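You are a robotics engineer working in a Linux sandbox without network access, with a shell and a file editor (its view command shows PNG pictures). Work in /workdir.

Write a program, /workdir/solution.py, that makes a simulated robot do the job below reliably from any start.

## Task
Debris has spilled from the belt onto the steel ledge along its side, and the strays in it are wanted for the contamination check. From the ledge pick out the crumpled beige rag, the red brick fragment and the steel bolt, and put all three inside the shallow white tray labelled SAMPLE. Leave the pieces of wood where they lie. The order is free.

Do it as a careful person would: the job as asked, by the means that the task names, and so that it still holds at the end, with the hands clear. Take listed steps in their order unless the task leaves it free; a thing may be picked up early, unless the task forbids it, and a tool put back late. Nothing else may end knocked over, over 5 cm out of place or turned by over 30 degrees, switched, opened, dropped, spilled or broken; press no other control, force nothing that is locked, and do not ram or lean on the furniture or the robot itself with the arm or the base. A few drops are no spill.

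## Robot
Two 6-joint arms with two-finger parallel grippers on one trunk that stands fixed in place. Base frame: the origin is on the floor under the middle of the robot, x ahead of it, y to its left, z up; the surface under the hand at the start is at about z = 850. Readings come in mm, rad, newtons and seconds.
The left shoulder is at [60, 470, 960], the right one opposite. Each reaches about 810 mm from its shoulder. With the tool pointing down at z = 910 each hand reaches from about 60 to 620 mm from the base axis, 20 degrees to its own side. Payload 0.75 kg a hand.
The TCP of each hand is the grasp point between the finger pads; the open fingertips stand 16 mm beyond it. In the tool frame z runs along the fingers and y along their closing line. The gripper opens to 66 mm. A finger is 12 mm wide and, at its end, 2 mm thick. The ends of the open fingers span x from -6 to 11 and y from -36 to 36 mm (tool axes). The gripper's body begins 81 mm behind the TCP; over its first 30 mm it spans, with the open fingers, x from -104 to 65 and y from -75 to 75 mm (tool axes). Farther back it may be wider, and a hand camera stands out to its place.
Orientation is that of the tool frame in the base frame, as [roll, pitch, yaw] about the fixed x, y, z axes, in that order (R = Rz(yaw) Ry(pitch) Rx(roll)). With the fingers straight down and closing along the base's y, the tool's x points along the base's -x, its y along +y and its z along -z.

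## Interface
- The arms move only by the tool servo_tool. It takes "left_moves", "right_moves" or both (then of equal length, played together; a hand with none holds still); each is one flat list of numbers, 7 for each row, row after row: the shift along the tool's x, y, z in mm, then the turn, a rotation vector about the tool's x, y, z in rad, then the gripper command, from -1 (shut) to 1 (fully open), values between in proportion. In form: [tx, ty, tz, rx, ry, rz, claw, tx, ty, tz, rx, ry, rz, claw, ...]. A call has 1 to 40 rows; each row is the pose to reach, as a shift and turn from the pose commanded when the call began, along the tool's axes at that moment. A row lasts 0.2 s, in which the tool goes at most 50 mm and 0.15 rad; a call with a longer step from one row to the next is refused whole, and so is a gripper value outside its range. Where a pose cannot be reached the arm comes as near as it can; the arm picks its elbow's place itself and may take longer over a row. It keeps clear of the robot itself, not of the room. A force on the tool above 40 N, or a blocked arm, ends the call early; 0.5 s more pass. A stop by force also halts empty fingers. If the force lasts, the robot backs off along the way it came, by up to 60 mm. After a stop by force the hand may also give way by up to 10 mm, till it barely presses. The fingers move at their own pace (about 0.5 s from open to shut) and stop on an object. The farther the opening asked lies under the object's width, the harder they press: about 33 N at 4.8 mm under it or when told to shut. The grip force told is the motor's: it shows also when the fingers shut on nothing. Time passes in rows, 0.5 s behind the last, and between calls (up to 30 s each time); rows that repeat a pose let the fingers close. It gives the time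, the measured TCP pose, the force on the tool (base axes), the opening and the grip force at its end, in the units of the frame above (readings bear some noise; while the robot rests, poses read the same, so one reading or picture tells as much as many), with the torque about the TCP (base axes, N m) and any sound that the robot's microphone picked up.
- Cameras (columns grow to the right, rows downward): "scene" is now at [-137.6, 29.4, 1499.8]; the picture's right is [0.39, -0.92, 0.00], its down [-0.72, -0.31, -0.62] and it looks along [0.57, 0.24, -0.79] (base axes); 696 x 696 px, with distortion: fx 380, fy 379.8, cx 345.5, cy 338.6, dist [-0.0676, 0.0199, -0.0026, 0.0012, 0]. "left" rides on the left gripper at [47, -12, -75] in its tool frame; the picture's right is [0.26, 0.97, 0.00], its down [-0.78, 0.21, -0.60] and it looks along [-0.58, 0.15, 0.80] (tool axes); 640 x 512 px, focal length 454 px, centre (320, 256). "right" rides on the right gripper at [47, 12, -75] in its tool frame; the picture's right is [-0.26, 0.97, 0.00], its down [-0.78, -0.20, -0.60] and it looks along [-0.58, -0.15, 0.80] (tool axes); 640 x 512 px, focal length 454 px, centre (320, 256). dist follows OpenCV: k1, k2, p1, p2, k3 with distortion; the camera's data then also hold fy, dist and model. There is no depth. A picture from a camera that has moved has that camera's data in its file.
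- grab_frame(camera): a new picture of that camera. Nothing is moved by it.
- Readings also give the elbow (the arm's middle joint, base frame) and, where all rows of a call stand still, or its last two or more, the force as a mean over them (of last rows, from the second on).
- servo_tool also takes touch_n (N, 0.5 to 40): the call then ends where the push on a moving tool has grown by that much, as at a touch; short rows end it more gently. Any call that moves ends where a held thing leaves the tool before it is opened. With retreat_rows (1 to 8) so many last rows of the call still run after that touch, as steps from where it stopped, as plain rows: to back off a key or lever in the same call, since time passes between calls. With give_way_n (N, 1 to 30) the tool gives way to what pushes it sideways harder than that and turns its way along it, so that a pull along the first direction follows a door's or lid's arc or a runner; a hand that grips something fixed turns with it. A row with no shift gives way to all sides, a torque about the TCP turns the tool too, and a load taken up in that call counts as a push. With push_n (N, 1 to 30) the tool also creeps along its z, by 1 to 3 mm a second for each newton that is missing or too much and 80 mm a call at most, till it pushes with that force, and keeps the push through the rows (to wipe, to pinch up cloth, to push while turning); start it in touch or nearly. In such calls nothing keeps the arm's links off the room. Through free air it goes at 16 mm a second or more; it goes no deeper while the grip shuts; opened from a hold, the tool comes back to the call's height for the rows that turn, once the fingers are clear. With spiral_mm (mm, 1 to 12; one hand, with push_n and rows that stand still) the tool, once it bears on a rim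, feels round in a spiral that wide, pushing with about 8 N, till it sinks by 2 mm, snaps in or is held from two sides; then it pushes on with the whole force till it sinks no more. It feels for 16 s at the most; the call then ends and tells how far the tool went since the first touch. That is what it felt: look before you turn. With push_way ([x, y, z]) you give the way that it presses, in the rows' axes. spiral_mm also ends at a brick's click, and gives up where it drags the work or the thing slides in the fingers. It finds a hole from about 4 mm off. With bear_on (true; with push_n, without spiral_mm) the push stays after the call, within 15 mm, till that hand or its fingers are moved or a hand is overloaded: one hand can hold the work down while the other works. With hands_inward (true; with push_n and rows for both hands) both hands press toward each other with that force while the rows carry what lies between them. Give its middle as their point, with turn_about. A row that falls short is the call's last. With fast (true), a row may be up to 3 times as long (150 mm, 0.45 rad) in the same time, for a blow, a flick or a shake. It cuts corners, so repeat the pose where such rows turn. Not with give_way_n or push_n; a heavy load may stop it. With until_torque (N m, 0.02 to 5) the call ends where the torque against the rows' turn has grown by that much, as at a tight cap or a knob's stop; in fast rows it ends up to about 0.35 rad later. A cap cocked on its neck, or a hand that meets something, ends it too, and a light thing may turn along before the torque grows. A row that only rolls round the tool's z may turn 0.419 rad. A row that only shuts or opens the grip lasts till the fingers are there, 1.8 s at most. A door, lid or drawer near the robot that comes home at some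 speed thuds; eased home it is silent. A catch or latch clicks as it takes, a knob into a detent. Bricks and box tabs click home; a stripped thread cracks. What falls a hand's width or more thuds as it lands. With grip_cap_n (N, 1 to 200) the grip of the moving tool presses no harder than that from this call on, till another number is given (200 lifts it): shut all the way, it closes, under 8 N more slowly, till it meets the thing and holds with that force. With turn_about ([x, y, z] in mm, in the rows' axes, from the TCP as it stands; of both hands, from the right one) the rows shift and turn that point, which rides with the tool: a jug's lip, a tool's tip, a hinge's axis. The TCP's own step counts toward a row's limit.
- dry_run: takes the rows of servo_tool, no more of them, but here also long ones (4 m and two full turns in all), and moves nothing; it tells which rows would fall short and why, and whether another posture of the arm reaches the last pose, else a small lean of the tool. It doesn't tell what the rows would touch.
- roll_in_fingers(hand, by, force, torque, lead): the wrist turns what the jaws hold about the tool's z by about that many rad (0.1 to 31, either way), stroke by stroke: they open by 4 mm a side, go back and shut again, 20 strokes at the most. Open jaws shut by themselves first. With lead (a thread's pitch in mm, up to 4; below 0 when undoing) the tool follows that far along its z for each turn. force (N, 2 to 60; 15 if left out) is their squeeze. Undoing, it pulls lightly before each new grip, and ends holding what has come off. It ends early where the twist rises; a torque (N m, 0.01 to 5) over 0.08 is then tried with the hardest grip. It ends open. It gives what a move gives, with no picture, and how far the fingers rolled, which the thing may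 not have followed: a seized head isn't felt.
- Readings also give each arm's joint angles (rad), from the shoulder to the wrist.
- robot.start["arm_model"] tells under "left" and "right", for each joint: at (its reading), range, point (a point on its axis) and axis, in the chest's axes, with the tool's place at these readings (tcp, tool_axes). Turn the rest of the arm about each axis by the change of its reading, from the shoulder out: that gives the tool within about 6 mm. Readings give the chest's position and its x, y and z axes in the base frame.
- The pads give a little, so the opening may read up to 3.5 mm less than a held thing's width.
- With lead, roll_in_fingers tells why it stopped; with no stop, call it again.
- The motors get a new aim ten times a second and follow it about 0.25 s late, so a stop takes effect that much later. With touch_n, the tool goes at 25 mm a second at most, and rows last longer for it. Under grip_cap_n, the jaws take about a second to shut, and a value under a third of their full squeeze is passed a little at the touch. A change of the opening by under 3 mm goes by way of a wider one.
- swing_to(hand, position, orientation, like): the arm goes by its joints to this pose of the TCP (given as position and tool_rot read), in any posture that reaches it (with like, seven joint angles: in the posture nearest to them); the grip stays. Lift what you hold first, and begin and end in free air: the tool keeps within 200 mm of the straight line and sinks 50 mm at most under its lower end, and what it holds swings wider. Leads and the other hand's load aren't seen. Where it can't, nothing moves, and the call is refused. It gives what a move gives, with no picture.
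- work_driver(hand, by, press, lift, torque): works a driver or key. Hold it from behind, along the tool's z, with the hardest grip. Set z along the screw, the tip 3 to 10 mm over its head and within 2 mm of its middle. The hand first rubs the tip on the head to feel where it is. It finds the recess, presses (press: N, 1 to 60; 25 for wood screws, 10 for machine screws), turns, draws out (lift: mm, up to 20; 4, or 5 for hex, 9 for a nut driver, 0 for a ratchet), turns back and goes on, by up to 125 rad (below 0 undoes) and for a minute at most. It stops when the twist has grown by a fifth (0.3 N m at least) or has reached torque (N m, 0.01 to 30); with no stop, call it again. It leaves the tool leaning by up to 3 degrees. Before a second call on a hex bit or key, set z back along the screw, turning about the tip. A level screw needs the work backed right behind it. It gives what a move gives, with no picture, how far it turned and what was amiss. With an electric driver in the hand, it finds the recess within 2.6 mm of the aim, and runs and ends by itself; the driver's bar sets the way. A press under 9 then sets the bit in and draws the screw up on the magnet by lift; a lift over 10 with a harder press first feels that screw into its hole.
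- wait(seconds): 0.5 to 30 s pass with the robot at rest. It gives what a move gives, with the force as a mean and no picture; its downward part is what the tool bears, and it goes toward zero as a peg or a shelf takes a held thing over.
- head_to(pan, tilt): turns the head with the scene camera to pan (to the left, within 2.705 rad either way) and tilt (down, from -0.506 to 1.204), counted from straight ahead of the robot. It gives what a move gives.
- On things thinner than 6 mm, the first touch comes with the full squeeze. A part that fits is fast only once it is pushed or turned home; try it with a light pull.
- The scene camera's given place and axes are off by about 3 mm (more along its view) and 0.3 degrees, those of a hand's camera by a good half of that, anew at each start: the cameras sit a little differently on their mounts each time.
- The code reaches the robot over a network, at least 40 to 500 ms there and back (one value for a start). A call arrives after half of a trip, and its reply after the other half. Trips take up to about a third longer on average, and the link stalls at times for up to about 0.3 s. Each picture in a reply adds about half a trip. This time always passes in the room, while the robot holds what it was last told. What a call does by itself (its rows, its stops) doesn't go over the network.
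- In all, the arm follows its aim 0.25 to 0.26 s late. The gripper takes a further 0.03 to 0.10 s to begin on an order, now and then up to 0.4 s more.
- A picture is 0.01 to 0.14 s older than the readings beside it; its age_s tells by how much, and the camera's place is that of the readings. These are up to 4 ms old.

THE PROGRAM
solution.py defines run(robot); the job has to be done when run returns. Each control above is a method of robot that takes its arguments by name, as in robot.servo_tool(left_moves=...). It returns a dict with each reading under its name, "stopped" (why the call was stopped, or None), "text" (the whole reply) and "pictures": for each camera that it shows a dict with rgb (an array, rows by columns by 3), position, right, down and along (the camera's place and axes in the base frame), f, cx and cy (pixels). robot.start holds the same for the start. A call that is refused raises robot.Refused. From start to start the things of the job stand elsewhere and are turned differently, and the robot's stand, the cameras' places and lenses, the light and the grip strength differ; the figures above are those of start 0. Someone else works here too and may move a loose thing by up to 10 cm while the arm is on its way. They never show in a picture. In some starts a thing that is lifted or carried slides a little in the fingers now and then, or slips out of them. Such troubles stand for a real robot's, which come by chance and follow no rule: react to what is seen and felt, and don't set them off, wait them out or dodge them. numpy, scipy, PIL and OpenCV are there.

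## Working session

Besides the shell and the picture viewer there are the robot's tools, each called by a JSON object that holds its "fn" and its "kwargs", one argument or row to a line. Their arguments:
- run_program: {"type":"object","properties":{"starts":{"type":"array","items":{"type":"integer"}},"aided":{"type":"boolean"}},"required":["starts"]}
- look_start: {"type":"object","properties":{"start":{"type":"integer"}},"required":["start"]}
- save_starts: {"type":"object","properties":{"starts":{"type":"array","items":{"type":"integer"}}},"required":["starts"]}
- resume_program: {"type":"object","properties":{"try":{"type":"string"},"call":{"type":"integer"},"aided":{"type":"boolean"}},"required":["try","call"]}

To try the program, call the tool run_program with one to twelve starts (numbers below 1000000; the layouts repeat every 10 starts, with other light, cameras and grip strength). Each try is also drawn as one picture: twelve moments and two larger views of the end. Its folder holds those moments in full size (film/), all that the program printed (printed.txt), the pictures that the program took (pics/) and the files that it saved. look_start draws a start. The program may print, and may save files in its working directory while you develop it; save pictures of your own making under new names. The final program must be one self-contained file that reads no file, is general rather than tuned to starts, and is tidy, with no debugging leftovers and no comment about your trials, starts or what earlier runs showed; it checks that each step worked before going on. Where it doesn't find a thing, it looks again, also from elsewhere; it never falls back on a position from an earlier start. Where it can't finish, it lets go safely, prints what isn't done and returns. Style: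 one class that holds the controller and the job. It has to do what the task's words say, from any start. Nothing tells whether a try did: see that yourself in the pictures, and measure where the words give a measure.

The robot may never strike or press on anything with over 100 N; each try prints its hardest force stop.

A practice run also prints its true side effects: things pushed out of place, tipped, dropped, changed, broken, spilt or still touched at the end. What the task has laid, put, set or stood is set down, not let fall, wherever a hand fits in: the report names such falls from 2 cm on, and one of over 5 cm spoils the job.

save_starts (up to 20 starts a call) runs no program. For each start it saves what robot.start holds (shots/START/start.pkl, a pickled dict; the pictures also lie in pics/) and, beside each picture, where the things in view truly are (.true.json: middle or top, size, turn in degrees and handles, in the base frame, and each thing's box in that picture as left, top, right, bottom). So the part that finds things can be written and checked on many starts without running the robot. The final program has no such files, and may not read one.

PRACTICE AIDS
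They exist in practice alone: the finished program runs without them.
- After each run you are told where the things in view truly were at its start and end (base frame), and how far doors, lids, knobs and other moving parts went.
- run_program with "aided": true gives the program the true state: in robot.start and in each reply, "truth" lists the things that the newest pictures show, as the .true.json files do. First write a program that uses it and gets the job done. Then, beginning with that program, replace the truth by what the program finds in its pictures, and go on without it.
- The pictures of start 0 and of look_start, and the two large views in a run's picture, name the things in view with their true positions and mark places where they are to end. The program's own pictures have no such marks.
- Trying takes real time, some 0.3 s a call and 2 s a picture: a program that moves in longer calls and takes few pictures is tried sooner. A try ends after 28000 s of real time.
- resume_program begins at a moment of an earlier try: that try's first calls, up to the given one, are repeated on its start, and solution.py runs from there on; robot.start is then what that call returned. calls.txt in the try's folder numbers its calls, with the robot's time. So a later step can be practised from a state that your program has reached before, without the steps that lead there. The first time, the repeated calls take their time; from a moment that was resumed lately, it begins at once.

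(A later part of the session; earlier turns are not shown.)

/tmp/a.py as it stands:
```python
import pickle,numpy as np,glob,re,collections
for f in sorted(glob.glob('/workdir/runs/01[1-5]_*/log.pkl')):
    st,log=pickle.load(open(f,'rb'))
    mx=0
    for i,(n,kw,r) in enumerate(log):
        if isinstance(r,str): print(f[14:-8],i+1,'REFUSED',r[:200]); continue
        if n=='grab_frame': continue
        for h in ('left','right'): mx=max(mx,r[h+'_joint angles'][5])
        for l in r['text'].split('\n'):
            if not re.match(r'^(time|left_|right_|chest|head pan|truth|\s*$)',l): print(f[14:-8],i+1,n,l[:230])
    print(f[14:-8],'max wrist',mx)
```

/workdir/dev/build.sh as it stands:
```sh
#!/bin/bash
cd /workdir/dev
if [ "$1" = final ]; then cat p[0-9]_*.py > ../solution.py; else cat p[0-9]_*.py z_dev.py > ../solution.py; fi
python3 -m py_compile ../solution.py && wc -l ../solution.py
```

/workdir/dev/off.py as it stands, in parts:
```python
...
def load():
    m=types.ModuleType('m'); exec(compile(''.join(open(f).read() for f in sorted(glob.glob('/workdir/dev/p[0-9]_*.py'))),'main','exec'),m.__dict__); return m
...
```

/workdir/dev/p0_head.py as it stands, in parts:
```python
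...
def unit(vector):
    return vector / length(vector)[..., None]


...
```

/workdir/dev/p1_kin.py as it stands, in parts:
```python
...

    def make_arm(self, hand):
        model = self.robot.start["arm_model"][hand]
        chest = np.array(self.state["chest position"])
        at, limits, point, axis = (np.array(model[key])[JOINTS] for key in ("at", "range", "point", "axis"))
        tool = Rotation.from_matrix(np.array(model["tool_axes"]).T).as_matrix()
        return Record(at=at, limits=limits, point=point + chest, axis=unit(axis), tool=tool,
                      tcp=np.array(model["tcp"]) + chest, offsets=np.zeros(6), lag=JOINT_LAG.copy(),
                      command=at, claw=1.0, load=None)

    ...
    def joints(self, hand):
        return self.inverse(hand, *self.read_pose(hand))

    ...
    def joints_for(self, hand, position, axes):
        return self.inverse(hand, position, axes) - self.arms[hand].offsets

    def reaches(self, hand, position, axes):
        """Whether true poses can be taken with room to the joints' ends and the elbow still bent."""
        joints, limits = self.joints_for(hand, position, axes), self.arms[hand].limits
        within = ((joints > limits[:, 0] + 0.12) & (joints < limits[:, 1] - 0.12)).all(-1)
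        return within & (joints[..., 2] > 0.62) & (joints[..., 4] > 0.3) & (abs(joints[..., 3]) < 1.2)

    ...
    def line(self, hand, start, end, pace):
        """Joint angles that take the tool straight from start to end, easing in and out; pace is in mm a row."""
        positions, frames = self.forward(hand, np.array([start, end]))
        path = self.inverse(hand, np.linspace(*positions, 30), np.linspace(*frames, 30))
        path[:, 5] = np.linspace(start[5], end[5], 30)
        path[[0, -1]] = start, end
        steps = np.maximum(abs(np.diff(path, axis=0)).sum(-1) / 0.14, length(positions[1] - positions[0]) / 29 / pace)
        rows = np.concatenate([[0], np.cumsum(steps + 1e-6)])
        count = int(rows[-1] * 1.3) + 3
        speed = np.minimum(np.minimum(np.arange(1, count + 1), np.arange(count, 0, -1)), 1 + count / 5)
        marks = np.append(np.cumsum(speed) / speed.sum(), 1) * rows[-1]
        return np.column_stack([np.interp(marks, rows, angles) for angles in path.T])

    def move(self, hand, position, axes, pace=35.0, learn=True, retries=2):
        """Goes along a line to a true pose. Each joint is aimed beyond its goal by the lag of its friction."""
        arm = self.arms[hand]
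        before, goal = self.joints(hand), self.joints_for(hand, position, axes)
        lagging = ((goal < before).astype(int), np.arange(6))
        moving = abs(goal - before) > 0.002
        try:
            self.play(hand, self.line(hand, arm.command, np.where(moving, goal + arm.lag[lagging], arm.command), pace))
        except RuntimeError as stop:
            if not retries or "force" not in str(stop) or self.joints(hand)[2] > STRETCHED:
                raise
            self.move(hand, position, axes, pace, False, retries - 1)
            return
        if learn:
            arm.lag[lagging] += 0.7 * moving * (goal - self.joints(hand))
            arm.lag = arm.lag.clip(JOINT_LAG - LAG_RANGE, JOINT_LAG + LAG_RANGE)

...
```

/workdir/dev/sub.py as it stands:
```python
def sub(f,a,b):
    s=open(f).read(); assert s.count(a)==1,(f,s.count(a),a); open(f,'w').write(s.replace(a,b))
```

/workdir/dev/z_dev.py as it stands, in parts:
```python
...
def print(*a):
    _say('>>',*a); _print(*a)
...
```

```bash
cd /workdir/dev; OMP_NUM_THREADS=1 python3 /tmp/a.py | grep -v "joints allow a turn\|stops so far" | cut -c1-230 | tail -n +19 | head -50
cat > /tmp/b.py <<'E'
import pickle,numpy as np
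np.set_printoptions(suppress=True,linewidth=200,precision=3)
st,log=pickle.load(open('/workdir/runs/012_start103/log.pkl','rb'))
for i in range(56,66):
    n,kw,r=log[i]
    if n=='servo_tool':
        k=[k for k in kw if 'moves' in k][0]; h=k[:-6]
        print(i+1,h,len(kw[k])//7,np.array(kw[k][:7]),np.array(kw[k][-7:]),[x for x in kw if x!=k],r[h+'_position'],r[h+'_joint angles'])
E
python3 /tmp/b.py; grep -n "^\[\(5[5-9]\|6[0-8]\) " ../runs/012_start103/trace.txt | cut -c1-160
```

```text
013_start21 68 servo_tool heard: thud
013_start21 174 servo_tool stopped in row 5 (right hand): the force on the tool passed its limit at 40 N (the readings are from after the stop); the commanded pose is now the measured one
013_start21 max wrist 1.936
013_start24 107 servo_tool stopped in row 4 (right hand): the force on the tool passed its limit at 40 N (the readings are from after the stop); the commanded pose is now the measured one
013_start24 110 servo_tool stopped in row 4 (right hand): the force on the tool passed its limit at 40 N (the readings are from after the stop); the commanded pose is now the measured one
013_start24 164 servo_tool stopped in row 4 (right hand): the force on the tool passed its limit at 40 N (the readings are from after the stop); the commanded pose is now the measured one
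013_start24 166 servo_tool stopped in row 5 (right hand): the force on the tool passed its limit at 40 N (the readings are from after the stop); the commanded pose is now the measured one
013_start24 max wrist 1.991
013_start26 max wrist 1.911
014_start21 67 servo_tool heard: thud
014_start21 max wrist 1.906
014_start24 260 servo_tool stopped in row 1 (left hand): the force on the tool passed its limit at 40 N (the readings are from after the stop); the commanded pose is now the measured one
014_start24 292 servo_tool stopped in row 1 (left hand): the force on the tool passed its limit at 40 N (the readings are from after the stop); the commanded pose is now the measured one
014_start24 388 servo_tool stopped in row 1 (left hand): the force on the tool passed its limit at 40 N (the readings are from after the stop); the commanded pose is now the measured one
014_start24 452 servo_tool stopped in row 1 (left hand): the force on the tool passed its limit at 40 N (the readings are from after the stop); the commanded pose is now the measured one
014_start24 max wrist 1.869
014_start26 max wrist 1.85
015_start24 69 servo_tool left hand out of reach, approached as far as the arm can: row 6 (row 6: joint 5 at its end (1 is at the shoulder); short by 6.0 mm and 0.0 rad)
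015_start24 max wrist 2.194
57 right 5 [-0.083  0.095  0.86  -0.001 -0.     0.002 -1.   ] [ 0.804  0.257  4.797 -0.002  0.003  0.009 -1.   ] [] [325.7, -58.6, 887.1] [0.981, 0.476, 0.0, 1.484, 0.047, 1.075, -0.597]
58 right 4 [-0.127  0.063  0.83  -0.001 -0.001  0.001 -1.   ] [ 0.356  0.048  2.978  0.     0.     0.    -1.   ] [] [325.8, -58.5, 887.0] [0.981, 0.476, 0.0, 1.484, 0.045, 1.073, -0.597]
59 right 4 [-0.278  0.037 -0.468 -0.001 -0.001  0.001 -1.   ] [-0.196 -0.046 -1.733  0.     0.     0.    -1.   ] [] [325.8, -58.5, 887.0] [0.981, 0.476, 0.0, 1.484, 0.045, 1.073, -0.597]
60 right 16 [ 0.628  0.335 -0.096 -0.    -0.001  0.    -1.   ] [36.715 14.652 -4.691 -0.001 -0.001  0.    -1.   ] ['push_n', 'push_way'] [311.4, -85.5, 887.2] [0.972, 0.367, 0.0, 1.667, 0.054, 0.969, -0.618]
61 right 2 [ 0.     0.     0.     0.     0.     0.    -0.512] [ 0.     0.     0.     0.     0.     0.    -0.512] [] [312.2, -85.6, 887.6] [0.972, 0.365, 0.0, 1.669, 0.052, 0.967, -0.616]
62 right 10 [-1.053 -0.248 -5.279  0.001 -0.003  0.001 -0.512] [ -16.503   -5.755 -105.935    0.033   -0.044    0.002   -0.512] [] [307.3, -97.3, 964.0] [0.965, 0.223, 0.0, 1.613, 0.049, 1.14, -0.611]
63 right 20 [ 1.668  0.013 -0.883 -0.     0.001  0.005 -0.512] [ 223.388    4.347 -114.997    0.006    0.126    0.821   -0.512] [] [296.1, -332.9, 1047.1] [0.483, -0.323, 0.0, 1.953, 0.059, 1.452, -0.267]
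64 right 14 [ 10.444 -10.472  -5.652   0.004   0.007   0.067  -0.512] [ 100.592 -100.171  -54.735    0.057    0.052    0.735   -0.512] [] [285.2, -481.7, 1086.9] [-0.072, -0.426, 0.0, 1.901, 0.024, 1.684, -0.08]
34:[55 129s] move right [328. -69. 890.] miss [ 0.5  0.1 -0.8] 0.2deg F [3. 4. 6.] low
35:[56 130s] move right [328. -69. 887.] miss [0.7 0.8 1.1] 0.3deg F [3. 4. 6.] low
36:[57 132s] move right [328. -69. 884.] miss [0.4 0.4 1.8] 0.2deg F [2. 0. 9.] low
37:[58 133s] move right [328. -69. 881.] miss [0.5 0.5 4.7] 0.2deg F [ 1. -1. 13.] low
38:[59 134s] lower right left 1.4 at [328.5 -68.8 886.2]
39:[60 138s] make_room True
40:[61 140s] grip right 16 -> 15.8 at [314.4 -95.5 886.6]
41:[62 143s] move right [314. -96. 970.] miss [ -5.2 -11.6  -7.1] 1.4deg F [ -1.   2. -10.]
42:[66 152s] find_tray True [354.5, 143.5, 1.55] fit 0.00
43:[66 152s] find brick scene [306.  -96.9] n2251 in False
44:[66 152s] find bolt scene [ 487.  -145.4] n578 in False score 0.00
45:[66 152s] find rag scene [371.5 431. ] n23988 in False
46:[66 152s] plan_grasp right c2.5 p[ 302. -100.  866.] lean 0 ytilt 0 roll 1.0 op 66.0 w 46 off [0. 0.]
47:[66 152s] plan_release right c4.3 p[329.  57. 876.] lean 11 ytilt 7 roll 2.5
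48:[66 152s] plan_grasp left None
49:[67 158s] grip right 66 -> 66.1 at [ 281.4 -473.7 1108. ]
```

```bash
cd /workdir/dev; cp -r /workdir/dev /workdir/backup/dev_before_limits 2>/dev/null; cat > /tmp/e.py <<'E'
import sys; sys.path.insert(0,'/workdir/dev')
from sub import sub
sub('p1_kin.py' if 'def make_arm' in open('p1_kin.py').read() else 'p0_head.py','''        return Record(at=at, limits=limits, point=point + chest, axis=unit(axis), tool=tool,
''','''        return Record(at=at, limits=limits.T + [[0.03], [-0.03]], point=point + chest, axis=unit(axis), tool=tool,
''')
sub('p1_kin.py','''        joints, limits = self.joints_for(hand, position, axes), self.arms[hand].limits
        within = ((joints > limits[:, 0] + 0.12) & (joints < limits[:, 1] - 0.12)).all(-1)
''','''        joints, (least, greatest) = self.joints_for(hand, position, axes), self.arms[hand].limits
        within = ((joints > least + 0.09) & (joints < greatest - 0.09)).all(-1)
''')
sub('p1_kin.py','''        path[[0, -1]] = start, end
''','''        path[[0, -1]] = start, end
        path = path.clip(*self.arms[hand].limits)
''')
sub('p1_kin.py','''        before, goal = self.joints(hand), self.joints_for(hand, position, axes)
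''','''        before, goal = self.joints(hand), self.joints_for(hand, position, axes).clip(*arm.limits)
''')
E
python3 /tmp/e.py; grep -n "limits" p*.py; ./build.sh final; awk 'length>120' ../solution.py; python3 -m pyflakes ../solution.py 2>&1 | head
```

```text
p1_kin.py:6:        at, limits, point, axis = (np.array(model[key])[JOINTS] for key in ("at", "range", "point", "axis"))
p1_kin.py:8:        return Record(at=at, limits=limits.T + [[0.03], [-0.03]], point=point + chest, axis=unit(axis), tool=tool,
p1_kin.py:56:        joints, (least, greatest) = self.joints_for(hand, position, axes), self.arms[hand].limits
p1_kin.py:85:        path = path.clip(*self.arms[hand].limits)
p1_kin.py:96:        before, goal = self.joints(hand), self.joints_for(hand, position, axes).clip(*arm.limits)
1078 ../solution.py
python3.13: No module named pyflakes
```

{"fn": "run_program", "kwargs": {
  "starts": [110,111,112,113,114,115,116,117,118,119]
}}

```text
start 110: the program ran to its end; ended at 489 s after 233 calls; force stops 0; side effects: none; picture: runs/016_start110/film.png
truly, at the start (base frame, mm): brick fragment middle [257.0, -50.0, 859.0], turned 12.0 degrees; sample tray middle [350.0, 200.0, 887.0], turned -90.0 degrees; steel bolt middle [432.0, -69.0, 856.0], turned 156.0 degrees; rag middle [353.0, 498.0, 861.0], its own corners [[345.0, 525.0, 851.0], [293.0, 473.0, 851.0], [259.0, 443.0, 851.0], [485.0, 507.0, 851.0]], 46% lying open; plastic tray middle [355.0, -690.0, 887.0], turned -90.0 degrees; weathered splinter middle [607.0, -371.0, 892.0], turned -127.0 degrees; pine splinter middle [608.0, 350.0, 853.0], turned -34.0 degrees; chipboard sample middle [301.0, -170.0, 857.0], turned -90.0 degrees; pine splinter middle [622.0, -472.0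, 867.0], turned -3.0 degrees; pine splinter middle [607.0, 428.0, 853.0], turned -48.0 degrees; chipboard chip middle [598.0, -338.0, 868.0], turned -130.0 degrees; weathered wood sample middle [430.0, -180.0, 857.0], turned -90.0 degrees; pine sample middle [300.0, 660.0, 857.0], turned -90.0 degrees
truly, at the end (base frame, mm): brick fragment middle [381.0, 124.0, 863.0], turned 12.0 degrees; sample tray middle [350.0, 200.0, 887.0], turned -90.0 degrees; steel bolt middle [295.0, 94.0, 860.0], turned -97.0 degrees; rag middle [328.0, 242.0, 867.0], its own corners [[297.0, 243.0, 855.0], [304.0, 268.0, 855.0], [234.0, 246.0, 864.0], [423.0, 219.0, 856.0]], 28% lying open; pine sample middle [300.0, 660.0, 857.0], turned -90.0 degrees; plastic tray middle [355.0, -690.0, 887.0], turned -90.0 degrees; chipboard sample middle [301.0, -170.0, 857.0], turned -90.0 degrees; weathered splinter middle [607.0, -371.0, 892.0], turned -127.0 degrees; pine splinter middle [607.0, 428.0, 853.0], turned -48.0 degrees; pine splinter middle [612.0, 488.0, 852.0], turned -66.0 degrees; pine splinter middle [622.0, -472.0, 867.0], turned -3.0 degrees; weathered wood sample middle [430.0, -180.0, 857.0], turned -90.0 degrees; chipboard chip middle [598.0, -338.0, 868.0], turned -130.0 degrees; pine splinter middle [608.0, 350.0, 853.0], turned -34.0 degrees; pine splinter middle [599.0, 657.0, 852.0], turned -90.0 degrees; pine splinter middle [654.0, 530.0, 852.0], turned -38.0 degrees
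The brick, the bolt and the rag are in the tray.

start 111: the program ran to its end; ended at 403 s after 197 calls; force stops 0; side effects: none; picture: runs/016_start111/film.png
truly, at the start (base frame, mm): brick fragment middle [262.0, -90.0, 859.0], turned 125.0 degrees; sample tray middle [324.0, 149.0, 887.0], turned 91.0 degrees; steel bolt middle [456.0, -76.0, 856.0], turned 38.0 degrees; rag middle [353.0, 448.0, 861.0], its own corners [[345.0, 475.0, 851.0], [293.0, 423.0, 851.0], [259.0, 393.0, 851.0], [485.0, 457.0, 851.0]], 46% lying open; chipboard sample middle [301.0, -220.0, 857.0], turned -90.0 degrees; pine splinter middle [608.0, 300.0, 853.0], turned -34.0 degrees; plastic tray middle [355.0, -740.0, 887.0], turned -90.0 degrees; weathered wood sample middle [430.0, -230.0, 857.0], turned -90.0 degrees; pine splinter middle [607.0, 378.0, 853.0], turned -48.0 degrees; weathered splinter middle [607.0, -421.0, 892.0], turned -127.0 degrees; plaster lump middle [624.0, 142.0, 856.0], turned -47.0 degrees; chipboard chip middle [598.0, -388.0, 868.0], turned -130.0 degrees; pine splinter middle [612.0, 438.0, 852.0], turned -66.0 degrees; pine splinter middle [622.0, -522.0, 867.0], turned -3.0 degrees; pine sample middle [300.0, 610.0, 857.0], turned -90.0 degrees; pine splinter middle [626.0, -355.0, 868.0], turned -103.0 degrees
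truly, at the end (base frame, mm): brick fragment middle [302.0, 60.0, 863.0], turned -68.0 degrees; sample tray middle [322.0, 148.0, 887.0], turned 91.0 degrees; steel bolt middle [245.0, 44.0, 860.0], turned -178.0 degrees; rag middle [308.0, 182.0, 866.0], its own corners [[295.0, 181.0, 855.0], [256.0, 213.0, 855.0], [214.0, 202.0, 855.0], [405.0, 179.0, 857.0]], 30% lying open; pine sample middle [300.0, 610.0, 857.0], turned -90.0 degrees; chipboard sample middle [301.0, -220.0, 857.0], turned -90.0 degrees; plastic tray middle [355.0, -740.0, 887.0], turned -90.0 degrees; weathered wood sample middle [430.0, -230.0, 857.0], turned -90.0 degrees; weathered splinter middle [607.0, -421.0, 892.0], turned -127.0 degrees; chipboard chip middle [598.0, -388.0, 868.0], turned -130.0 degrees; pine splinter middle [612.0, 438.0, 852.0], turned -66.0 degrees; pine splinter middle [622.0, -522.0, 867.0], turned -3.0 degrees; pine splinter middle [607.0, 378.0, 853.0], turned -48.0 degrees; pine splinter middle [599.0, 607.0, 852.0], turned -90.0 degrees; pine splinter middle [626.0, -355.0, 868.0], turned -103.0 degrees; pine splinter middle [608.0, 300.0, 853.0], turned -34.0 degrees
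The brick, the bolt and the rag are in the tray.

start 112: the program ran to its end; ended at 480 s after 240 calls; force stops 0; side effects: none; picture: runs/016_start112/film.png
truly, at the start (base frame, mm): brick fragment middle [252.0, -94.0, 859.0], turned -169.0 degrees; sample tray middle [364.0, 147.0, 887.0], turned 96.0 degrees; steel bolt middle [401.0, -72.0, 856.0], turned 50.0 degrees; rag middle [353.0, 448.0, 861.0], its own corners [[345.0, 475.0, 851.0], [293.0, 423.0, 851.0], [259.0, 393.0, 851.0], [485.0, 457.0, 851.0]], 46% lying open; chipboard sample middle [301.0, -220.0, 857.0], turned -90.0 degrees; plastic tray middle [355.0, -740.0, 887.0], turned -90.0 degrees; weathered wood sample middle [430.0, -230.0, 857.0], turned -90.0 degrees; weathered splinter middle [607.0, -421.0, 892.0], turned -127.0 degrees; chipboard chip middle [598.0, -388.0, 868.0], turned -130.0 degrees; pine splinter middle [622.0, -522.0, 867.0], turned -3.0 degrees
truly, at the end (base frame, mm): brick fragment middle [352.0, 59.0, 863.0], turned 103.0 degrees; sample tray middle [364.0, 147.0, 887.0], turned 96.0 degrees; steel bolt middle [438.0, 56.0, 860.0], turned -179.0 degrees; rag middle [364.0, 200.0, 866.0], its own corners [[365.0, 224.0, 855.0], [305.0, 224.0, 855.0], [261.0, 217.0, 855.0], [468.0, 158.0, 856.0]], 36% lying open; pine sample middle [300.0, 610.0, 857.0], turned -90.0 degrees; chipboard sample middle [301.0, -220.0, 857.0], turned -90.0 degrees; plastic tray middle [355.0, -740.0, 887.0], turned -90.0 degrees; weathered wood sample middle [430.0, -230.0, 857.0], turned -90.0 degrees; weathered splinter middle [607.0, -421.0, 892.0], turned -127.0 degrees; chipboard chip middle [598.0, -388.0, 868.0], turned -130.0 degrees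; pine splinter middle [622.0, -522.0, 867.0], turned -3.0 degrees; pine splinter middle [607.0, 378.0, 853.0], turned -48.0 degrees; pine splinter middle [599.0, 607.0, 852.0], turned -90.0 degrees; pine splinter middle [626.0, -355.0, 868.0], turned -103.0 degrees; pine splinter middle [608.0, 300.0, 853.0], turned -34.0 degrees; pine splinter middle [654.0, 480.0, 852.0], turned -38.0 degrees
The brick, the bolt and the rag are in the tray.

start 113: the program ran to its end; ended at 460 s after 215 calls; force stops 0; side effects: none; picture: runs/016_start113/film.png
truly, at the start (base frame, mm): brick fragment middle [321.0, -62.0, 859.0], turned 6.0 degrees; sample tray middle [350.0, 150.0, 887.0], turned -90.0 degrees; steel bolt middle [488.0, -135.0, 856.0], turned -80.0 degrees; rag middle [353.0, 448.0, 861.0], its own corners [[345.0, 475.0, 851.0], [293.0, 423.0, 851.0], [259.0, 393.0, 851.0], [485.0, 457.0, 851.0]], 46% lying open; pine splinter middle [608.0, 300.0, 853.0], turned -34.0 degrees; pine splinter middle [607.0, 378.0, 853.0], turned -48.0 degrees; pine splinter middle [612.0, 438.0, 852.0], turned -66.0 degrees; chipboard sample middle [301.0, -220.0, 857.0], turned -90.0 degrees; pine sample middle [300.0, 610.0, 857.0], turned -90.0 degrees; plastic tray middle [355.0, -740.0, 887.0], turned -90.0 degrees; plaster lump middle [624.0, 142.0, 856.0], turned -47.0 degrees; weathered wood sample middle [430.0, -230.0, 857.0], turned -90.0 degrees; weathered splinter middle [607.0, -421.0, 892.0], turned -127.0 degrees; pine splinter middle [654.0, 480.0, 852.0], turned -38.0 degrees; chipboard chip middle [598.0, -388.0, 868.0], turned -130.0 degrees; pine splinter middle [622.0, -522.0, 867.0], turned -3.0 degrees
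truly, at the end (base frame, mm): brick fragment middle [327.0, 56.0, 863.0], turned -75.0 degrees; sample tray middle [347.0, 145.0, 887.0], turned -90.0 degrees; steel bolt middle [295.0, 120.0, 860.0], turned 2.0 degrees; rag middle [367.0, 226.0, 865.0], its own corners [[359.0, 234.0, 855.0], [312.0, 257.0, 855.0], [266.0, 235.0, 855.0], [463.0, 190.0, 867.0]], 34% lying open; pine sample middle [300.0, 610.0, 857.0], turned -90.0 degrees; chipboard sample middle [301.0, -220.0, 857.0], turned -90.0 degrees; plastic tray middle [355.0, -740.0, 887.0], turned -90.0 degrees; weathered wood sample middle [430.0, -230.0, 857.0], turned -90.0 degrees; weathered splinter middle [607.0, -421.0, 892.0], turned -127.0 degrees; chipboard chip middle [598.0, -388.0, 868.0], turned -130.0 degrees; pine splinter middle [612.0, 438.0, 852.0], turned -66.0 degrees; pine splinter middle [622.0, -522.0, 867.0], turned -3.0 degrees; pine splinter middle [607.0, 378.0, 853.0], turned -48.0 degrees; pine splinter middle [599.0, 607.0, 852.0], turned -90.0 degrees; pine splinter middle [626.0, -355.0, 868.0], turned -103.0 degrees; pine splinter middle [608.0, 300.0, 853.0], turned -34.0 degrees
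The brick, the bolt and the rag are in the tray.

start 114: the program ran to its end; ended at 396 s after 196 calls; force stops 1, the hardest at 40 N; side effects: none; picture: runs/016_start114/film.png
truly, at the start (base frame, mm): brick fragment middle [339.0, -120.0, 859.0], turned 45.0 degrees; sample tray middle [343.0, 163.0, 887.0], turned -87.0 degrees; steel bolt middle [370.0, -42.0, 856.0], turned -16.0 degrees; rag middle [353.0, 448.0, 861.0], its own corners [[345.0, 475.0, 851.0], [293.0, 423.0, 851.0], [259.0, 393.0, 851.0], [485.0, 457.0, 851.0]], 46% lying open; chipboard sample middle [301.0, -220.0, 857.0], turned -90.0 degrees; pine splinter middle [608.0, 300.0, 853.0], turned -34.0 degrees; plastic tray middle [355.0, -740.0, 887.0], turned -90.0 degrees; weathered wood sample middle [430.0, -230.0, 857.0], turned -90.0 degrees; pine splinter middle [607.0, 378.0, 853.0], turned -48.0 degrees; weathered splinter middle [607.0, -421.0, 892.0], turned -127.0 degrees; plaster lump middle [624.0, 142.0, 856.0], turned -47.0 degrees; chipboard chip middle [598.0, -388.0, 868.0], turned -130.0 degrees; pine splinter middle [612.0, 438.0, 852.0], turned -66.0 degrees; pine sample middle [300.0, 610.0, 857.0], turned -90.0 degrees; pine splinter middle [622.0, -522.0, 867.0], turned -3.0 degrees
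truly, at the end (base frame, mm): brick fragment middle [320.0, 56.0, 863.0], turned -75.0 degrees; sample tray middle [339.0, 161.0, 887.0], turned -87.0 degrees; steel bolt middle [302.0, 128.0, 859.0], turned -177.0 degrees; rag middle [350.0, 234.0, 865.0], its own corners [[318.0, 247.0, 854.0], [294.0, 276.0, 855.0], [244.0, 251.0, 855.0], [444.0, 221.0, 858.0]], 33% lying open; pine sample middle [300.0, 610.0, 857.0], turned -90.0 degrees; chipboard sample middle [301.0, -220.0, 857.0], turned -90.0 degrees; plastic tray middle [355.0, -740.0, 887.0], turned -90.0 degrees; weathered wood sample middle [430.0, -230.0, 857.0], turned -90.0 degrees; weathered splinter middle [607.0, -421.0, 892.0], turned -127.0 degrees; chipboard chip middle [598.0, -388.0, 868.0], turned -130.0 degrees; pine splinter middle [612.0, 438.0, 852.0], turned -66.0 degrees; pine splinter middle [622.0, -522.0, 867.0], turned -3.0 degrees; pine splinter middle [607.0, 378.0, 853.0], turned -48.0 degrees; pine splinter middle [599.0, 607.0, 852.0], turned -90.0 degrees; pine splinter middle [626.0, -355.0, 868.0], turned -103.0 degrees; pine splinter middle [608.0, 300.0, 853.0], turned -34.0 degrees
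The brick, the bolt and the rag are in the tray.

start 115: the program ran to its end; ended at 416 s after 199 calls; force stops 0; side effects: none; picture: runs/016_start115/film.png
truly, at the start (base frame, mm): brick fragment middle [245.0, -95.0, 859.0], turned -167.0 degrees; sample tray middle [317.0, 151.0, 887.0], turned 102.0 degrees; steel bolt middle [362.0, -174.0, 856.0], turned -118.0 degrees; rag middle [353.0, 448.0, 861.0], its own corners [[345.0, 475.0, 851.0], [293.0, 423.0, 851.0], [259.0, 393.0, 851.0], [485.0, 457.0, 851.0]], 46% lying open; chipboard sample middle [301.0, -220.0, 857.0], turned -90.0 degrees; weathered wood sample middle [430.0, -230.0, 857.0], turned -90.0 degrees; pine splinter middle [608.0, 300.0, 853.0], turned -34.0 degrees; pine splinter middle [607.0, 377.0, 853.0], turned -48.0 degrees; plaster lump middle [624.0, 142.0, 856.0], turned -47.0 degrees; pine splinter middle [612.0, 438.0, 852.0], turned -66.0 degrees; pine sample middle [300.0, 610.0, 857.0], turned -90.0 degrees; plaster lump middle [641.0, -60.0, 869.0], turned -62.0 degrees; weathered offcut middle [639.0, -69.0, 857.0], turned -136.0 degrees; plaster lump middle [651.0, 0.0, 869.0], turned -149.0 degrees; pine splinter middle [658.0, -102.0, 867.0], turned -158.0 degrees
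truly, at the end (base frame, mm): brick fragment middle [327.0, 54.0, 863.0], turned 105.0 degrees; sample tray middle [317.0, 147.0, 887.0], turned 102.0 degrees; steel bolt middle [266.0, 54.0, 860.0], turned 22.0 degrees; rag middle [305.0, 170.0, 866.0], its own corners [[253.0, 172.0, 854.0], [256.0, 220.0, 855.0], [205.0, 186.0, 854.0], [361.0, 114.0, 857.0]], 28% lying open; pine sample middle [300.0, 610.0, 857.0], turned -90.0 degrees; chipboard sample middle [301.0, -220.0, 857.0], turned -90.0 degrees; plastic tray middle [355.0, -740.0, 887.0], turned -90.0 degrees; weathered wood sample middle [430.0, -230.0, 857.0], turned -90.0 degrees; weathered splinter middle [607.0, -421.0, 892.0], turned -127.0 degrees; chipboard chip middle [598.0, -388.0, 868.0], turned -130.0 degrees; pine splinter middle [612.0, 438.0, 852.0], turned -66.0 degrees; pine splinter middle [622.0, -523.0, 867.0], turned -4.0 degrees; pine splinter middle [607.0, 377.0, 853.0], turned -48.0 degrees; pine splinter middle [599.0, 607.0, 852.0], turned -90.0 degrees; pine splinter middle [626.0, -355.0, 868.0], turned -103.0 degrees; pine splinter middle [608.0, 300.0, 853.0], turned -34.0 degrees
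The brick, the bolt and the rag are in the tray.

start 116: the program ran to its end; ended at 543 s after 235 calls; force stops 0; side effects: none; picture: runs/016_start116/film.png
truly, at the start (base frame, mm): brick fragment middle [260.0, -86.0, 859.0], turned -94.0 degrees; sample tray middle [335.0, 206.0, 887.0], turned -81.0 degrees; steel bolt middle [373.0, -181.0, 856.0], turned 6.0 degrees; rag middle [353.0, 498.0, 861.0], its own corners [[345.0, 525.0, 851.0], [293.0, 473.0, 851.0], [259.0, 443.0, 851.0], [485.0, 507.0, 851.0]], 46% lying open; plastic tray middle [355.0, -690.0, 887.0], turned -90.0 degrees; pine splinter middle [608.0, 350.0, 853.0], turned -34.0 degrees; plaster lump middle [624.0, 192.0, 856.0], turned -47.0 degrees; pine splinter middle [607.0, 428.0, 853.0], turned -48.0 degrees; weathered splinter middle [607.0, -371.0, 892.0], turned -127.0 degrees; chipboard sample middle [301.0, -170.0, 857.0], turned -90.0 degrees; pine splinter middle [622.0, -472.0, 867.0], turned -3.0 degrees; chipboard chip middle [598.0, -338.0, 868.0], turned -130.0 degrees; weathered wood sample middle [430.0, -180.0, 857.0], turned -90.0 degrees; plaster lump middle [651.0, 50.0, 869.0], turned -149.0 degrees
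truly, at the end (base frame, mm): brick fragment middle [326.0, 103.0, 863.0], turned -73.0 degrees; sample tray middle [335.0, 206.0, 887.0], turned -81.0 degrees; steel bolt middle [411.0, 136.0, 860.0], turned -178.0 degrees; rag middle [333.0, 231.0, 866.0], its own corners [[304.0, 232.0, 854.0], [273.0, 254.0, 856.0], [227.0, 229.0, 855.0], [391.0, 173.0, 856.0]], 34% lying open; pine sample middle [300.0, 660.0, 857.0], turned -90.0 degrees; plastic tray middle [355.0, -690.0, 887.0], turned -90.0 degrees; chipboard sample middle [301.0, -170.0, 857.0], turned -90.0 degrees; weathered splinter middle [607.0, -371.0, 892.0], turned -127.0 degrees; pine splinter middle [607.0, 428.0, 853.0], turned -48.0 degrees; pine splinter middle [622.0, -472.0, 867.0], turned -3.0 degrees; weathered wood sample middle [430.0, -180.0, 857.0], turned -90.0 degrees; chipboard chip middle [598.0, -338.0, 868.0], turned -130.0 degrees; pine splinter middle [608.0, 350.0, 853.0], turned -34.0 degrees; pine splinter middle [599.0, 657.0, 852.0], turned -90.0 degrees; pine splinter middle [654.0, 530.0, 852.0], turned -38.0 degrees; pine splinter middle [626.0, -305.0, 868.0], turned -103.0 degrees
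The brick, the bolt and the rag are in the tray.

start 117: the program ran to its end; ended at 404 s after 190 calls; force stops 0; side effects: none; picture: runs/016_start117/film.png
truly, at the start (base frame, mm): brick fragment middle [241.0, -37.0, 859.0], turned 123.0 degrees; sample tray middle [312.0, 217.0, 887.0], turned -84.0 degrees; steel bolt middle [353.0, -79.0, 856.0], turned 156.0 degrees; rag middle [353.0, 498.0, 861.0], its own corners [[345.0, 525.0, 851.0], [293.0, 473.0, 851.0], [259.0, 443.0, 851.0], [485.0, 507.0, 851.0]], 46% lying open; plastic tray middle [355.0, -690.0, 887.0], turned -90.0 degrees; pine splinter middle [607.0, 428.0, 853.0], turned -48.0 degrees; pine splinter middle [608.0, 350.0, 853.0], turned -34.0 degrees; pine sample middle [300.0, 660.0, 857.0], turned -90.0 degrees; pine splinter middle [612.0, 488.0, 852.0], turned -66.0 degrees; weathered splinter middle [607.0, -371.0, 892.0], turned -127.0 degrees; chipboard sample middle [301.0, -170.0, 857.0], turned -90.0 degrees; plaster lump middle [624.0, 192.0, 856.0], turned -47.0 degrees; pine splinter middle [654.0, 530.0, 852.0], turned -38.0 degrees; pine splinter middle [622.0, -472.0, 867.0], turned -3.0 degrees; chipboard chip middle [598.0, -338.0, 868.0], turned -130.0 degrees; weathered wood sample middle [430.0, -180.0, 857.0], turned -90.0 degrees
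truly, at the end (base frame, mm): brick fragment middle [293.0, 124.0, 863.0], turned 107.0 degrees; sample tray middle [311.0, 218.0, 887.0], turned -84.0 degrees; steel bolt middle [390.0, 124.0, 860.0], turned 179.0 degrees; rag middle [300.0, 266.0, 866.0], its own corners [[312.0, 277.0, 855.0], [256.0, 307.0, 856.0], [200.0, 304.0, 855.0], [370.0, 201.0, 860.0]], 40% lying open; pine sample middle [300.0, 660.0, 857.0], turned -90.0 degrees; plastic tray middle [355.0, -690.0, 887.0], turned -90.0 degrees; chipboard sample middle [301.0, -170.0, 857.0], turned -90.0 degrees; weathered splinter middle [607.0, -371.0, 892.0], turned -127.0 degrees; pine splinter middle [607.0, 428.0, 853.0], turned -48.0 degrees; pine splinter middle [622.0, -472.0, 867.0], turned -3.0 degrees; weathered wood sample middle [430.0, -180.0, 857.0], turned -90.0 degrees; chipboard chip middle [598.0, -338.0, 868.0], turned -130.0 degrees; pine splinter middle [608.0, 350.0, 853.0], turned -34.0 degrees; pine splinter middle [599.0, 657.0, 852.0], turned -90.0 degrees; pine splinter middle [626.0, -305.0, 868.0], turned -103.0 degrees; pine splinter middle [654.0, 530.0, 852.0], turned -38.0 degrees
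The brick, the bolt and the rag are in the tray.

start 118: the program ran to its end; ended at 535 s after 241 calls; force stops 0; side effects: none; picture: runs/016_start118/film.png
truly, at the start (base frame, mm): brick fragment middle [260.0, -90.0, 859.0], turned -115.0 degrees; sample tray middle [361.0, 175.0, 887.0], turned -90.0 degrees; steel bolt middle [345.0, -140.0, 856.0], turned -41.0 degrees; rag middle [353.0, 448.0, 861.0], its own corners [[345.0, 475.0, 851.0], [293.0, 423.0, 851.0], [259.0, 393.0, 851.0], [485.0, 457.0, 851.0]], 46% lying open; chipboard sample middle [301.0, -220.0, 857.0], turned -90.0 degrees; pine splinter middle [608.0, 300.0, 853.0], turned -34.0 degrees; plastic tray middle [355.0, -740.0, 887.0], turned -90.0 degrees; weathered wood sample middle [430.0, -230.0, 857.0], turned -90.0 degrees; pine splinter middle [607.0, 378.0, 853.0], turned -48.0 degrees; weathered splinter middle [607.0, -421.0, 892.0], turned -127.0 degrees; pine sample middle [300.0, 610.0, 857.0], turned -90.0 degrees; chipboard chip middle [598.0, -388.0, 868.0], turned -130.0 degrees; plaster lump middle [624.0, 142.0, 856.0], turned -47.0 degrees; pine splinter middle [612.0, 438.0, 852.0], turned -66.0 degrees; pine splinter middle [622.0, -522.0, 867.0], turned -3.0 degrees
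truly, at the end (base frame, mm): brick fragment middle [388.0, 77.0, 863.0], turned -96.0 degrees; sample tray middle [361.0, 175.0, 887.0], turned -90.0 degrees; steel bolt middle [314.0, 75.0, 860.0], turned 1.0 degrees; rag middle [339.0, 197.0, 864.0], its own corners [[342.0, 180.0, 855.0], [290.0, 232.0, 856.0], [245.0, 233.0, 855.0], [369.0, 93.0, 855.0]], 35% lying open; pine sample middle [300.0, 610.0, 857.0], turned -90.0 degrees; chipboard sample middle [301.0, -220.0, 857.0], turned -90.0 degrees; plastic tray middle [355.0, -740.0, 887.0], turned -90.0 degrees; weathered wood sample middle [430.0, -230.0, 857.0], turned -90.0 degrees; weathered splinter middle [607.0, -421.0, 892.0], turned -127.0 degrees; chipboard chip middle [598.0, -388.0, 868.0], turned -130.0 degrees; pine splinter middle [612.0, 438.0, 852.0], turned -66.0 degrees; pine splinter middle [622.0, -522.0, 867.0], turned -3.0 degrees; pine splinter middle [607.0, 378.0, 853.0], turned -48.0 degrees; pine splinter middle [599.0, 607.0, 852.0], turned -90.0 degrees; pine splinter middle [626.0, -355.0, 868.0], turned -103.0 degrees; pine splinter middle [608.0, 300.0, 853.0], turned -34.0 degrees
The brick, the bolt and the rag are in the tray.

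start 119: the program ran to its end; ended at 497 s after 239 calls; force stops 0; side effects: none; picture: runs/016_start119/film.png
truly, at the start (base frame, mm): brick fragment middle [321.0, -74.0, 859.0], turned 15.0 degrees; sample tray middle [377.0, 186.0, 887.0], turned 3.0 degrees; steel bolt middle [402.0, -157.0, 856.0], turned 25.0 degrees; rag middle [353.0, 448.0, 861.0], its own corners [[345.0, 475.0, 851.0], [293.0, 423.0, 851.0], [259.0, 393.0, 851.0], [485.0, 457.0, 851.0]], 46% lying open; chipboard sample middle [301.0, -220.0, 857.0], turned -90.0 degrees; weathered wood sample middle [430.0, -230.0, 857.0], turned -90.0 degrees; pine splinter middle [608.0, 300.0, 853.0], turned -34.0 degrees; pine splinter middle [607.0, 378.0, 853.0], turned -48.0 degrees; pine splinter middle [612.0, 438.0, 852.0], turned -66.0 degrees; pine sample middle [300.0, 610.0, 857.0], turned -90.0 degrees; plaster lump middle [641.0, -60.0, 869.0], turned -62.0 degrees; weathered offcut middle [639.0, -68.0, 857.0], turned -136.0 degrees; plaster lump middle [651.0, 0.0, 869.0], turned -149.0 degrees; pine splinter middle [658.0, -102.0, 867.0], turned -158.0 degrees
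truly, at the end (base frame, mm): brick fragment middle [332.0, 149.0, 863.0], turned 21.0 degrees; sample tray middle [377.0, 186.0, 887.0], turned 3.0 degrees; steel bolt middle [452.0, 132.0, 860.0], turned 101.0 degrees; rag middle [404.0, 227.0, 866.0], its own corners [[376.0, 268.0, 855.0], [379.0, 156.0, 862.0], [459.0, 122.0, 869.0], [422.0, 303.0, 855.0]], 41% lying open; pine sample middle [300.0, 610.0, 857.0], turned -90.0 degrees; chipboard sample middle [301.0, -220.0, 857.0], turned -90.0 degrees; plastic tray middle [355.0, -740.0, 887.0], turned -90.0 degrees; weathered wood sample middle [430.0, -230.0, 857.0], turned -90.0 degrees; weathered splinter middle [607.0, -421.0, 892.0], turned -127.0 degrees; chipboard chip middle [598.0, -388.0, 868.0], turned -130.0 degrees; pine splinter middle [612.0, 438.0, 852.0], turned -66.0 degrees; pine splinter middle [622.0, -522.0, 867.0], turned -3.0 degrees; pine splinter middle [607.0, 378.0, 853.0], turned -48.0 degrees; pine splinter middle [599.0, 607.0, 852.0], turned -90.0 degrees; pine splinter middle [626.0, -355.0, 868.0], turned -103.0 degrees; pine splinter middle [654.0, 480.0, 852.0], turned -38.0 degrees
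The brick, the bolt and the rag are in the tray.
```

```bash
cd /workdir; ls runs | tail -12; ls runs/016_start114 runs/016_start114/film; for s in 110 111 112 113 114 115 116 117 118 119; do echo "$s: $(cat runs/016_start$s/printed.txt | tr '\n' '|')"; done; cat dev/p[0-9]_*.py | diff - solution.py && echo "solution.py is the final build"; cp solution.py backup/final_016.py; grep -n -i "stop\|force" runs/016_start114/calls.txt | head
```

```text
014_start26
015_start24
016_start110
016_start111
016_start112
016_start113
016_start114
016_start115
016_start116
016_start117
016_start118
016_start119
runs/016_start114:
calls.txt
film
film.png
pics
printed.txt
solution.py

runs/016_start114/film:
00_0s.png
01_27s.png
02_54s.png
03_91s.png
04_115s.png
05_144s.png
06_182s.png
07_211s.png
08_258s.png
09_312s.png
10_359s.png
11_396s.png
110: The brick, the bolt and the rag are in the tray.|
111: The brick, the bolt and the rag are in the tray.|
112: The brick, the bolt and the rag are in the tray.|
113: The brick, the bolt and the rag are in the tray.|
114: The brick, the bolt and the rag are in the tray.|
115: The brick, the bolt and the rag are in the tray.|
116: The brick, the bolt and the rag are in the tray.|
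117: The brick, the bolt and the rag are in the tray.|
118: The brick, the bolt and the rag are in the tray.|
119: The brick, the bolt and the rag are in the tray.|
solution.py is the final build
```

View /workdir/runs/016_start114/film.png

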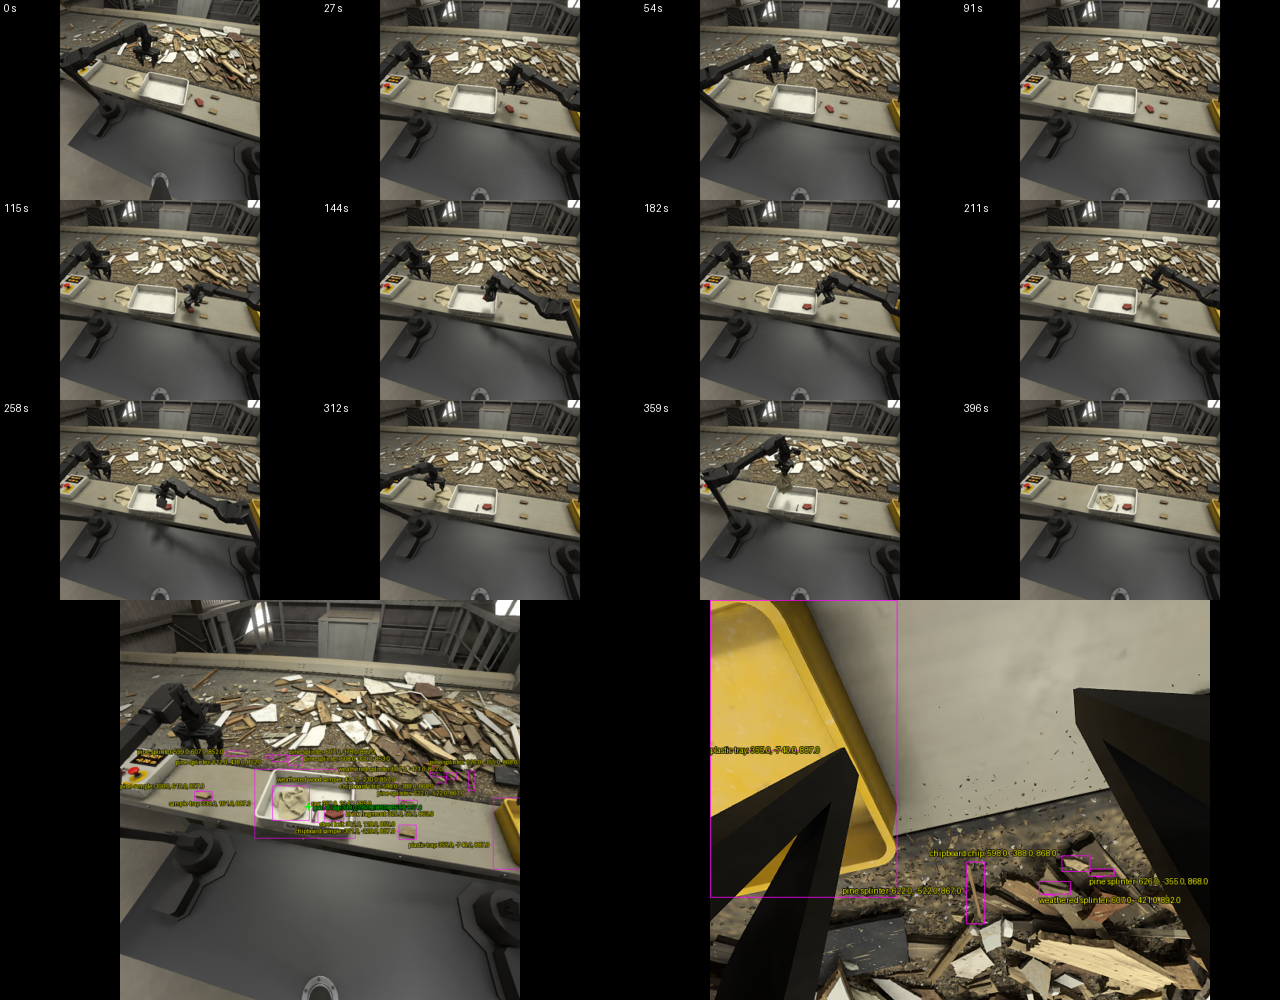

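```bash
cd /workdir; cat > /tmp/m.py <<'E'
import cv2,glob,numpy as np
tiles=[]
for s in range(110,120):
    f=sorted(glob.glob(f'runs/016_start{s}/film/11_*.png'))[0]
    im=cv2.imread(f); h,w=im.shape[:2]
    c=im[int(h*.36):int(h*.66),int(w*.15):int(w*.82)]
    c=cv2.resize(c,(640,286),interpolation=cv2.INTER_CUBIC); cv2.putText(c,str(s),(5,22),0,0.8,(0,255,0),2); tiles.append(c)
cv2.imwrite('/tmp/ends016.png',np.vstack([np.hstack(tiles[i:i+2]) for i in range(0,10,2)]))
# true end states copied from the run report: tray start, tray end, turn, brick, bolt, rag middle + corners
D={110:((350,200),(350,200),-90,(381,124),(295,94),[(328,242),(297,243),(304,268),(234,246),(423,219)]),
111:((324,149),(322,148),91,(302,60),(245,44),[(308,182),(295,181),(256,213),(214,202),(405,179)]),
112:((364,147),(364,147),96,(352,59),(438,56),[(364,200),(365,224),(305,224),(261,217),(468,158)]),
113:((350,150),(347,145),-90,(327,56),(295,120),[(367,226),(359,234),(312,257),(266,235),(463,190)]),
114:((343,163),(339,161),-87,(320,56),(302,128),[(350,234),(318,247),(294,276),(244,251),(444,221)]),
115:((317,151),(317,147),102,(327,54),(266,54),[(305,170),(253,172),(256,220),(205,186),(361,114)]),
116:((335,206),(335,206),-81,(326,103),(411,136),[(333,231),(304,232),(273,254),(227,229),(391,173)]),
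117:((312,217),(311,218),-84,(293,124),(390,124),[(300,266),(312,277),(256,307),(200,304),(370,201)]),
118:((361,175),(361,175),-90,(388,77),(314,75),[(339,197),(342,180),(290,232),(245,233),(369,93)]),
119:((377,186),(377,186),3,(332,149),(452,132),[(404,227),(376,268),(379,156),(459,122),(422,303)])}
for s,(t0,t,a,br,bo,rg) in D.items():
    a=np.radians(a); R=np.array([[np.cos(a),-np.sin(a)],[np.sin(a),np.cos(a)]])
    m=lambda p:(np.array([170.5,125.5])-abs((np.array(p)-t)@R)).min()
    print(s,'tray moved %.1f'%np.hypot(*np.subtract(t,t0)),'inside the rim by: brick %.0f bolt %.0f rag middle %.0f worst rag corner %.0f'%(m(br),m(bo),m(rg[0]),min(map(m,rg[1:]))))
E
python3 /tmp/m.py; sed -n '44,150p' runs/016_start114/calls.txt | awk '{printf "%s:%s:%s ", $1,$2,substr($4,1,2)}'; echo; ls runs/016_start114/pics | grep png | tr '\n' ' '
```

```text
110 tray moved 0.0 inside the rim by: brick 94 bolt 64 rag middle 104 worst rag corner 10
111 tray moved 2.2 inside the rim by: brick 83 bolt 47 rag middle 112 worst rag corner 18
112 tray moved 0.0 inside the rim by: brick 84 bolt 61 rag middle 118 worst rag corner 21
113 tray moved 5.8 inside the rim by: brick 82 bolt 74 rag middle 90 worst rag corner 10
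114 tray moved 4.5 inside the rim by: brick 67 bolt 87 rag middle 98 worst rag corner 18
115 tray moved 4.0 inside the rim by: brick 77 bolt 56 rag middle 119 worst rag corner 24
116 tray moved 0.0 inside the rim by: brick 70 bolt 61 rag middle 124 worst rag corner 22
117 tray moved 1.4 inside the rim by: brick 79 bolt 57 rag middle 120 worst rag corner 24
118 tray moved 0.0 inside the rim by: brick 72 bolt 70 rag middle 104 worst rag corner 10
119 tray moved 0.0 inside the rim by: brick 91 bolt 68 rag middle 86 worst rag corner 11
44:100.0:se 45:102.2:se 46:102.3:gr 47:103.0:gr 48:105.3:se 49:107.3:se 50:109.1:se 51:110.7:se 52:112.3:se 53:113.7:se 54:115.0:se 55:115.1:gr 56:117.4:se 57:119.0:se 58:120.6:se 59:122.2:se 60:123.6:se 61:125.0:se 62:126.3:se 63:127.9:se 64:129.5:se 65:130.7:se 66:133.5:se 67:139.6:se 68:144.2:se 69:144.3:gr 70:147.2:se 71:148.8:se 72:150.6:se 73:152.6:se 74:154.1:se 75:155.7:se 76:157.1:se 77:158.7:se 78:160.3:se 79:161.9:se 80:163.3:se 81:164.7:se 82:166.2:se 83:167.6:se 84:169.0:se 85:170.6:se 86:172.4:se 87:175.4:se 88:177.0:se 89:177.1:gr 90:182.3:se 91:186.9:se 92:191.5:se 93:193.5:se 94:194.3:sw 95:194.4:gr 96:204.9:se 97:209.5:se 98:210.5:se 99:210.5:gr 100:211.5:gr 101:214.7:se 102:216.5:se 103:218.3:se 104:219.9:se 105:221.5:se 106:222.9:se 107:224.2:se 108:224.3:gr 109:226.8:se 110:228.4:se 111:230.2:se 112:231.6:se 113:233.0:se 114:234.5:se 115:235.9:se 116:237.7:se 117:238.9:se 118:241.7:se 119:247.1:se 120:251.7:se 121:256.2:se 122:258.0:se 123:258.1:gr 124:260.8:se 125:262.3:se 126:263.9:se 127:265.9:se 128:267.5:se 129:268.9:se 130:270.5:se 131:272.1:se 132:273.7:se 133:275.0:se 134:276.4:se 135:277.8:se 136:279.2:se 137:280.8:se 138:282.4:se 139:285.4:se 140:288.0:se 141:289.2:se 142:289.2:gr 143:294.5:se 144:299.2:se 145:303.4:se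 146:304.2:sw 147:304.3:gr 148:312.0:se 149:312.0:gr 150:313.0:gr 
000_left.png 000_right.png 000_scene.png 008_scene.png 010_right.png 014_right.png 016_right.png 019_right.png 021_right.png 025_right.png 032_left.png 036_left.png 038_left.png 041_left.png 043_left.png 047_left.png 052_scene.png 053_scene.png 057_scene.png 058_right.png 068_right.png 085_scene.png 108_right.png 116_scene.png 121_scene.png 122_right.png 131_right.png 148_scene.png 169_right.png 175_scene.png 177_scene.png 178_scene.png 185_scene.png 205_scene.png 227_scene.png 
```

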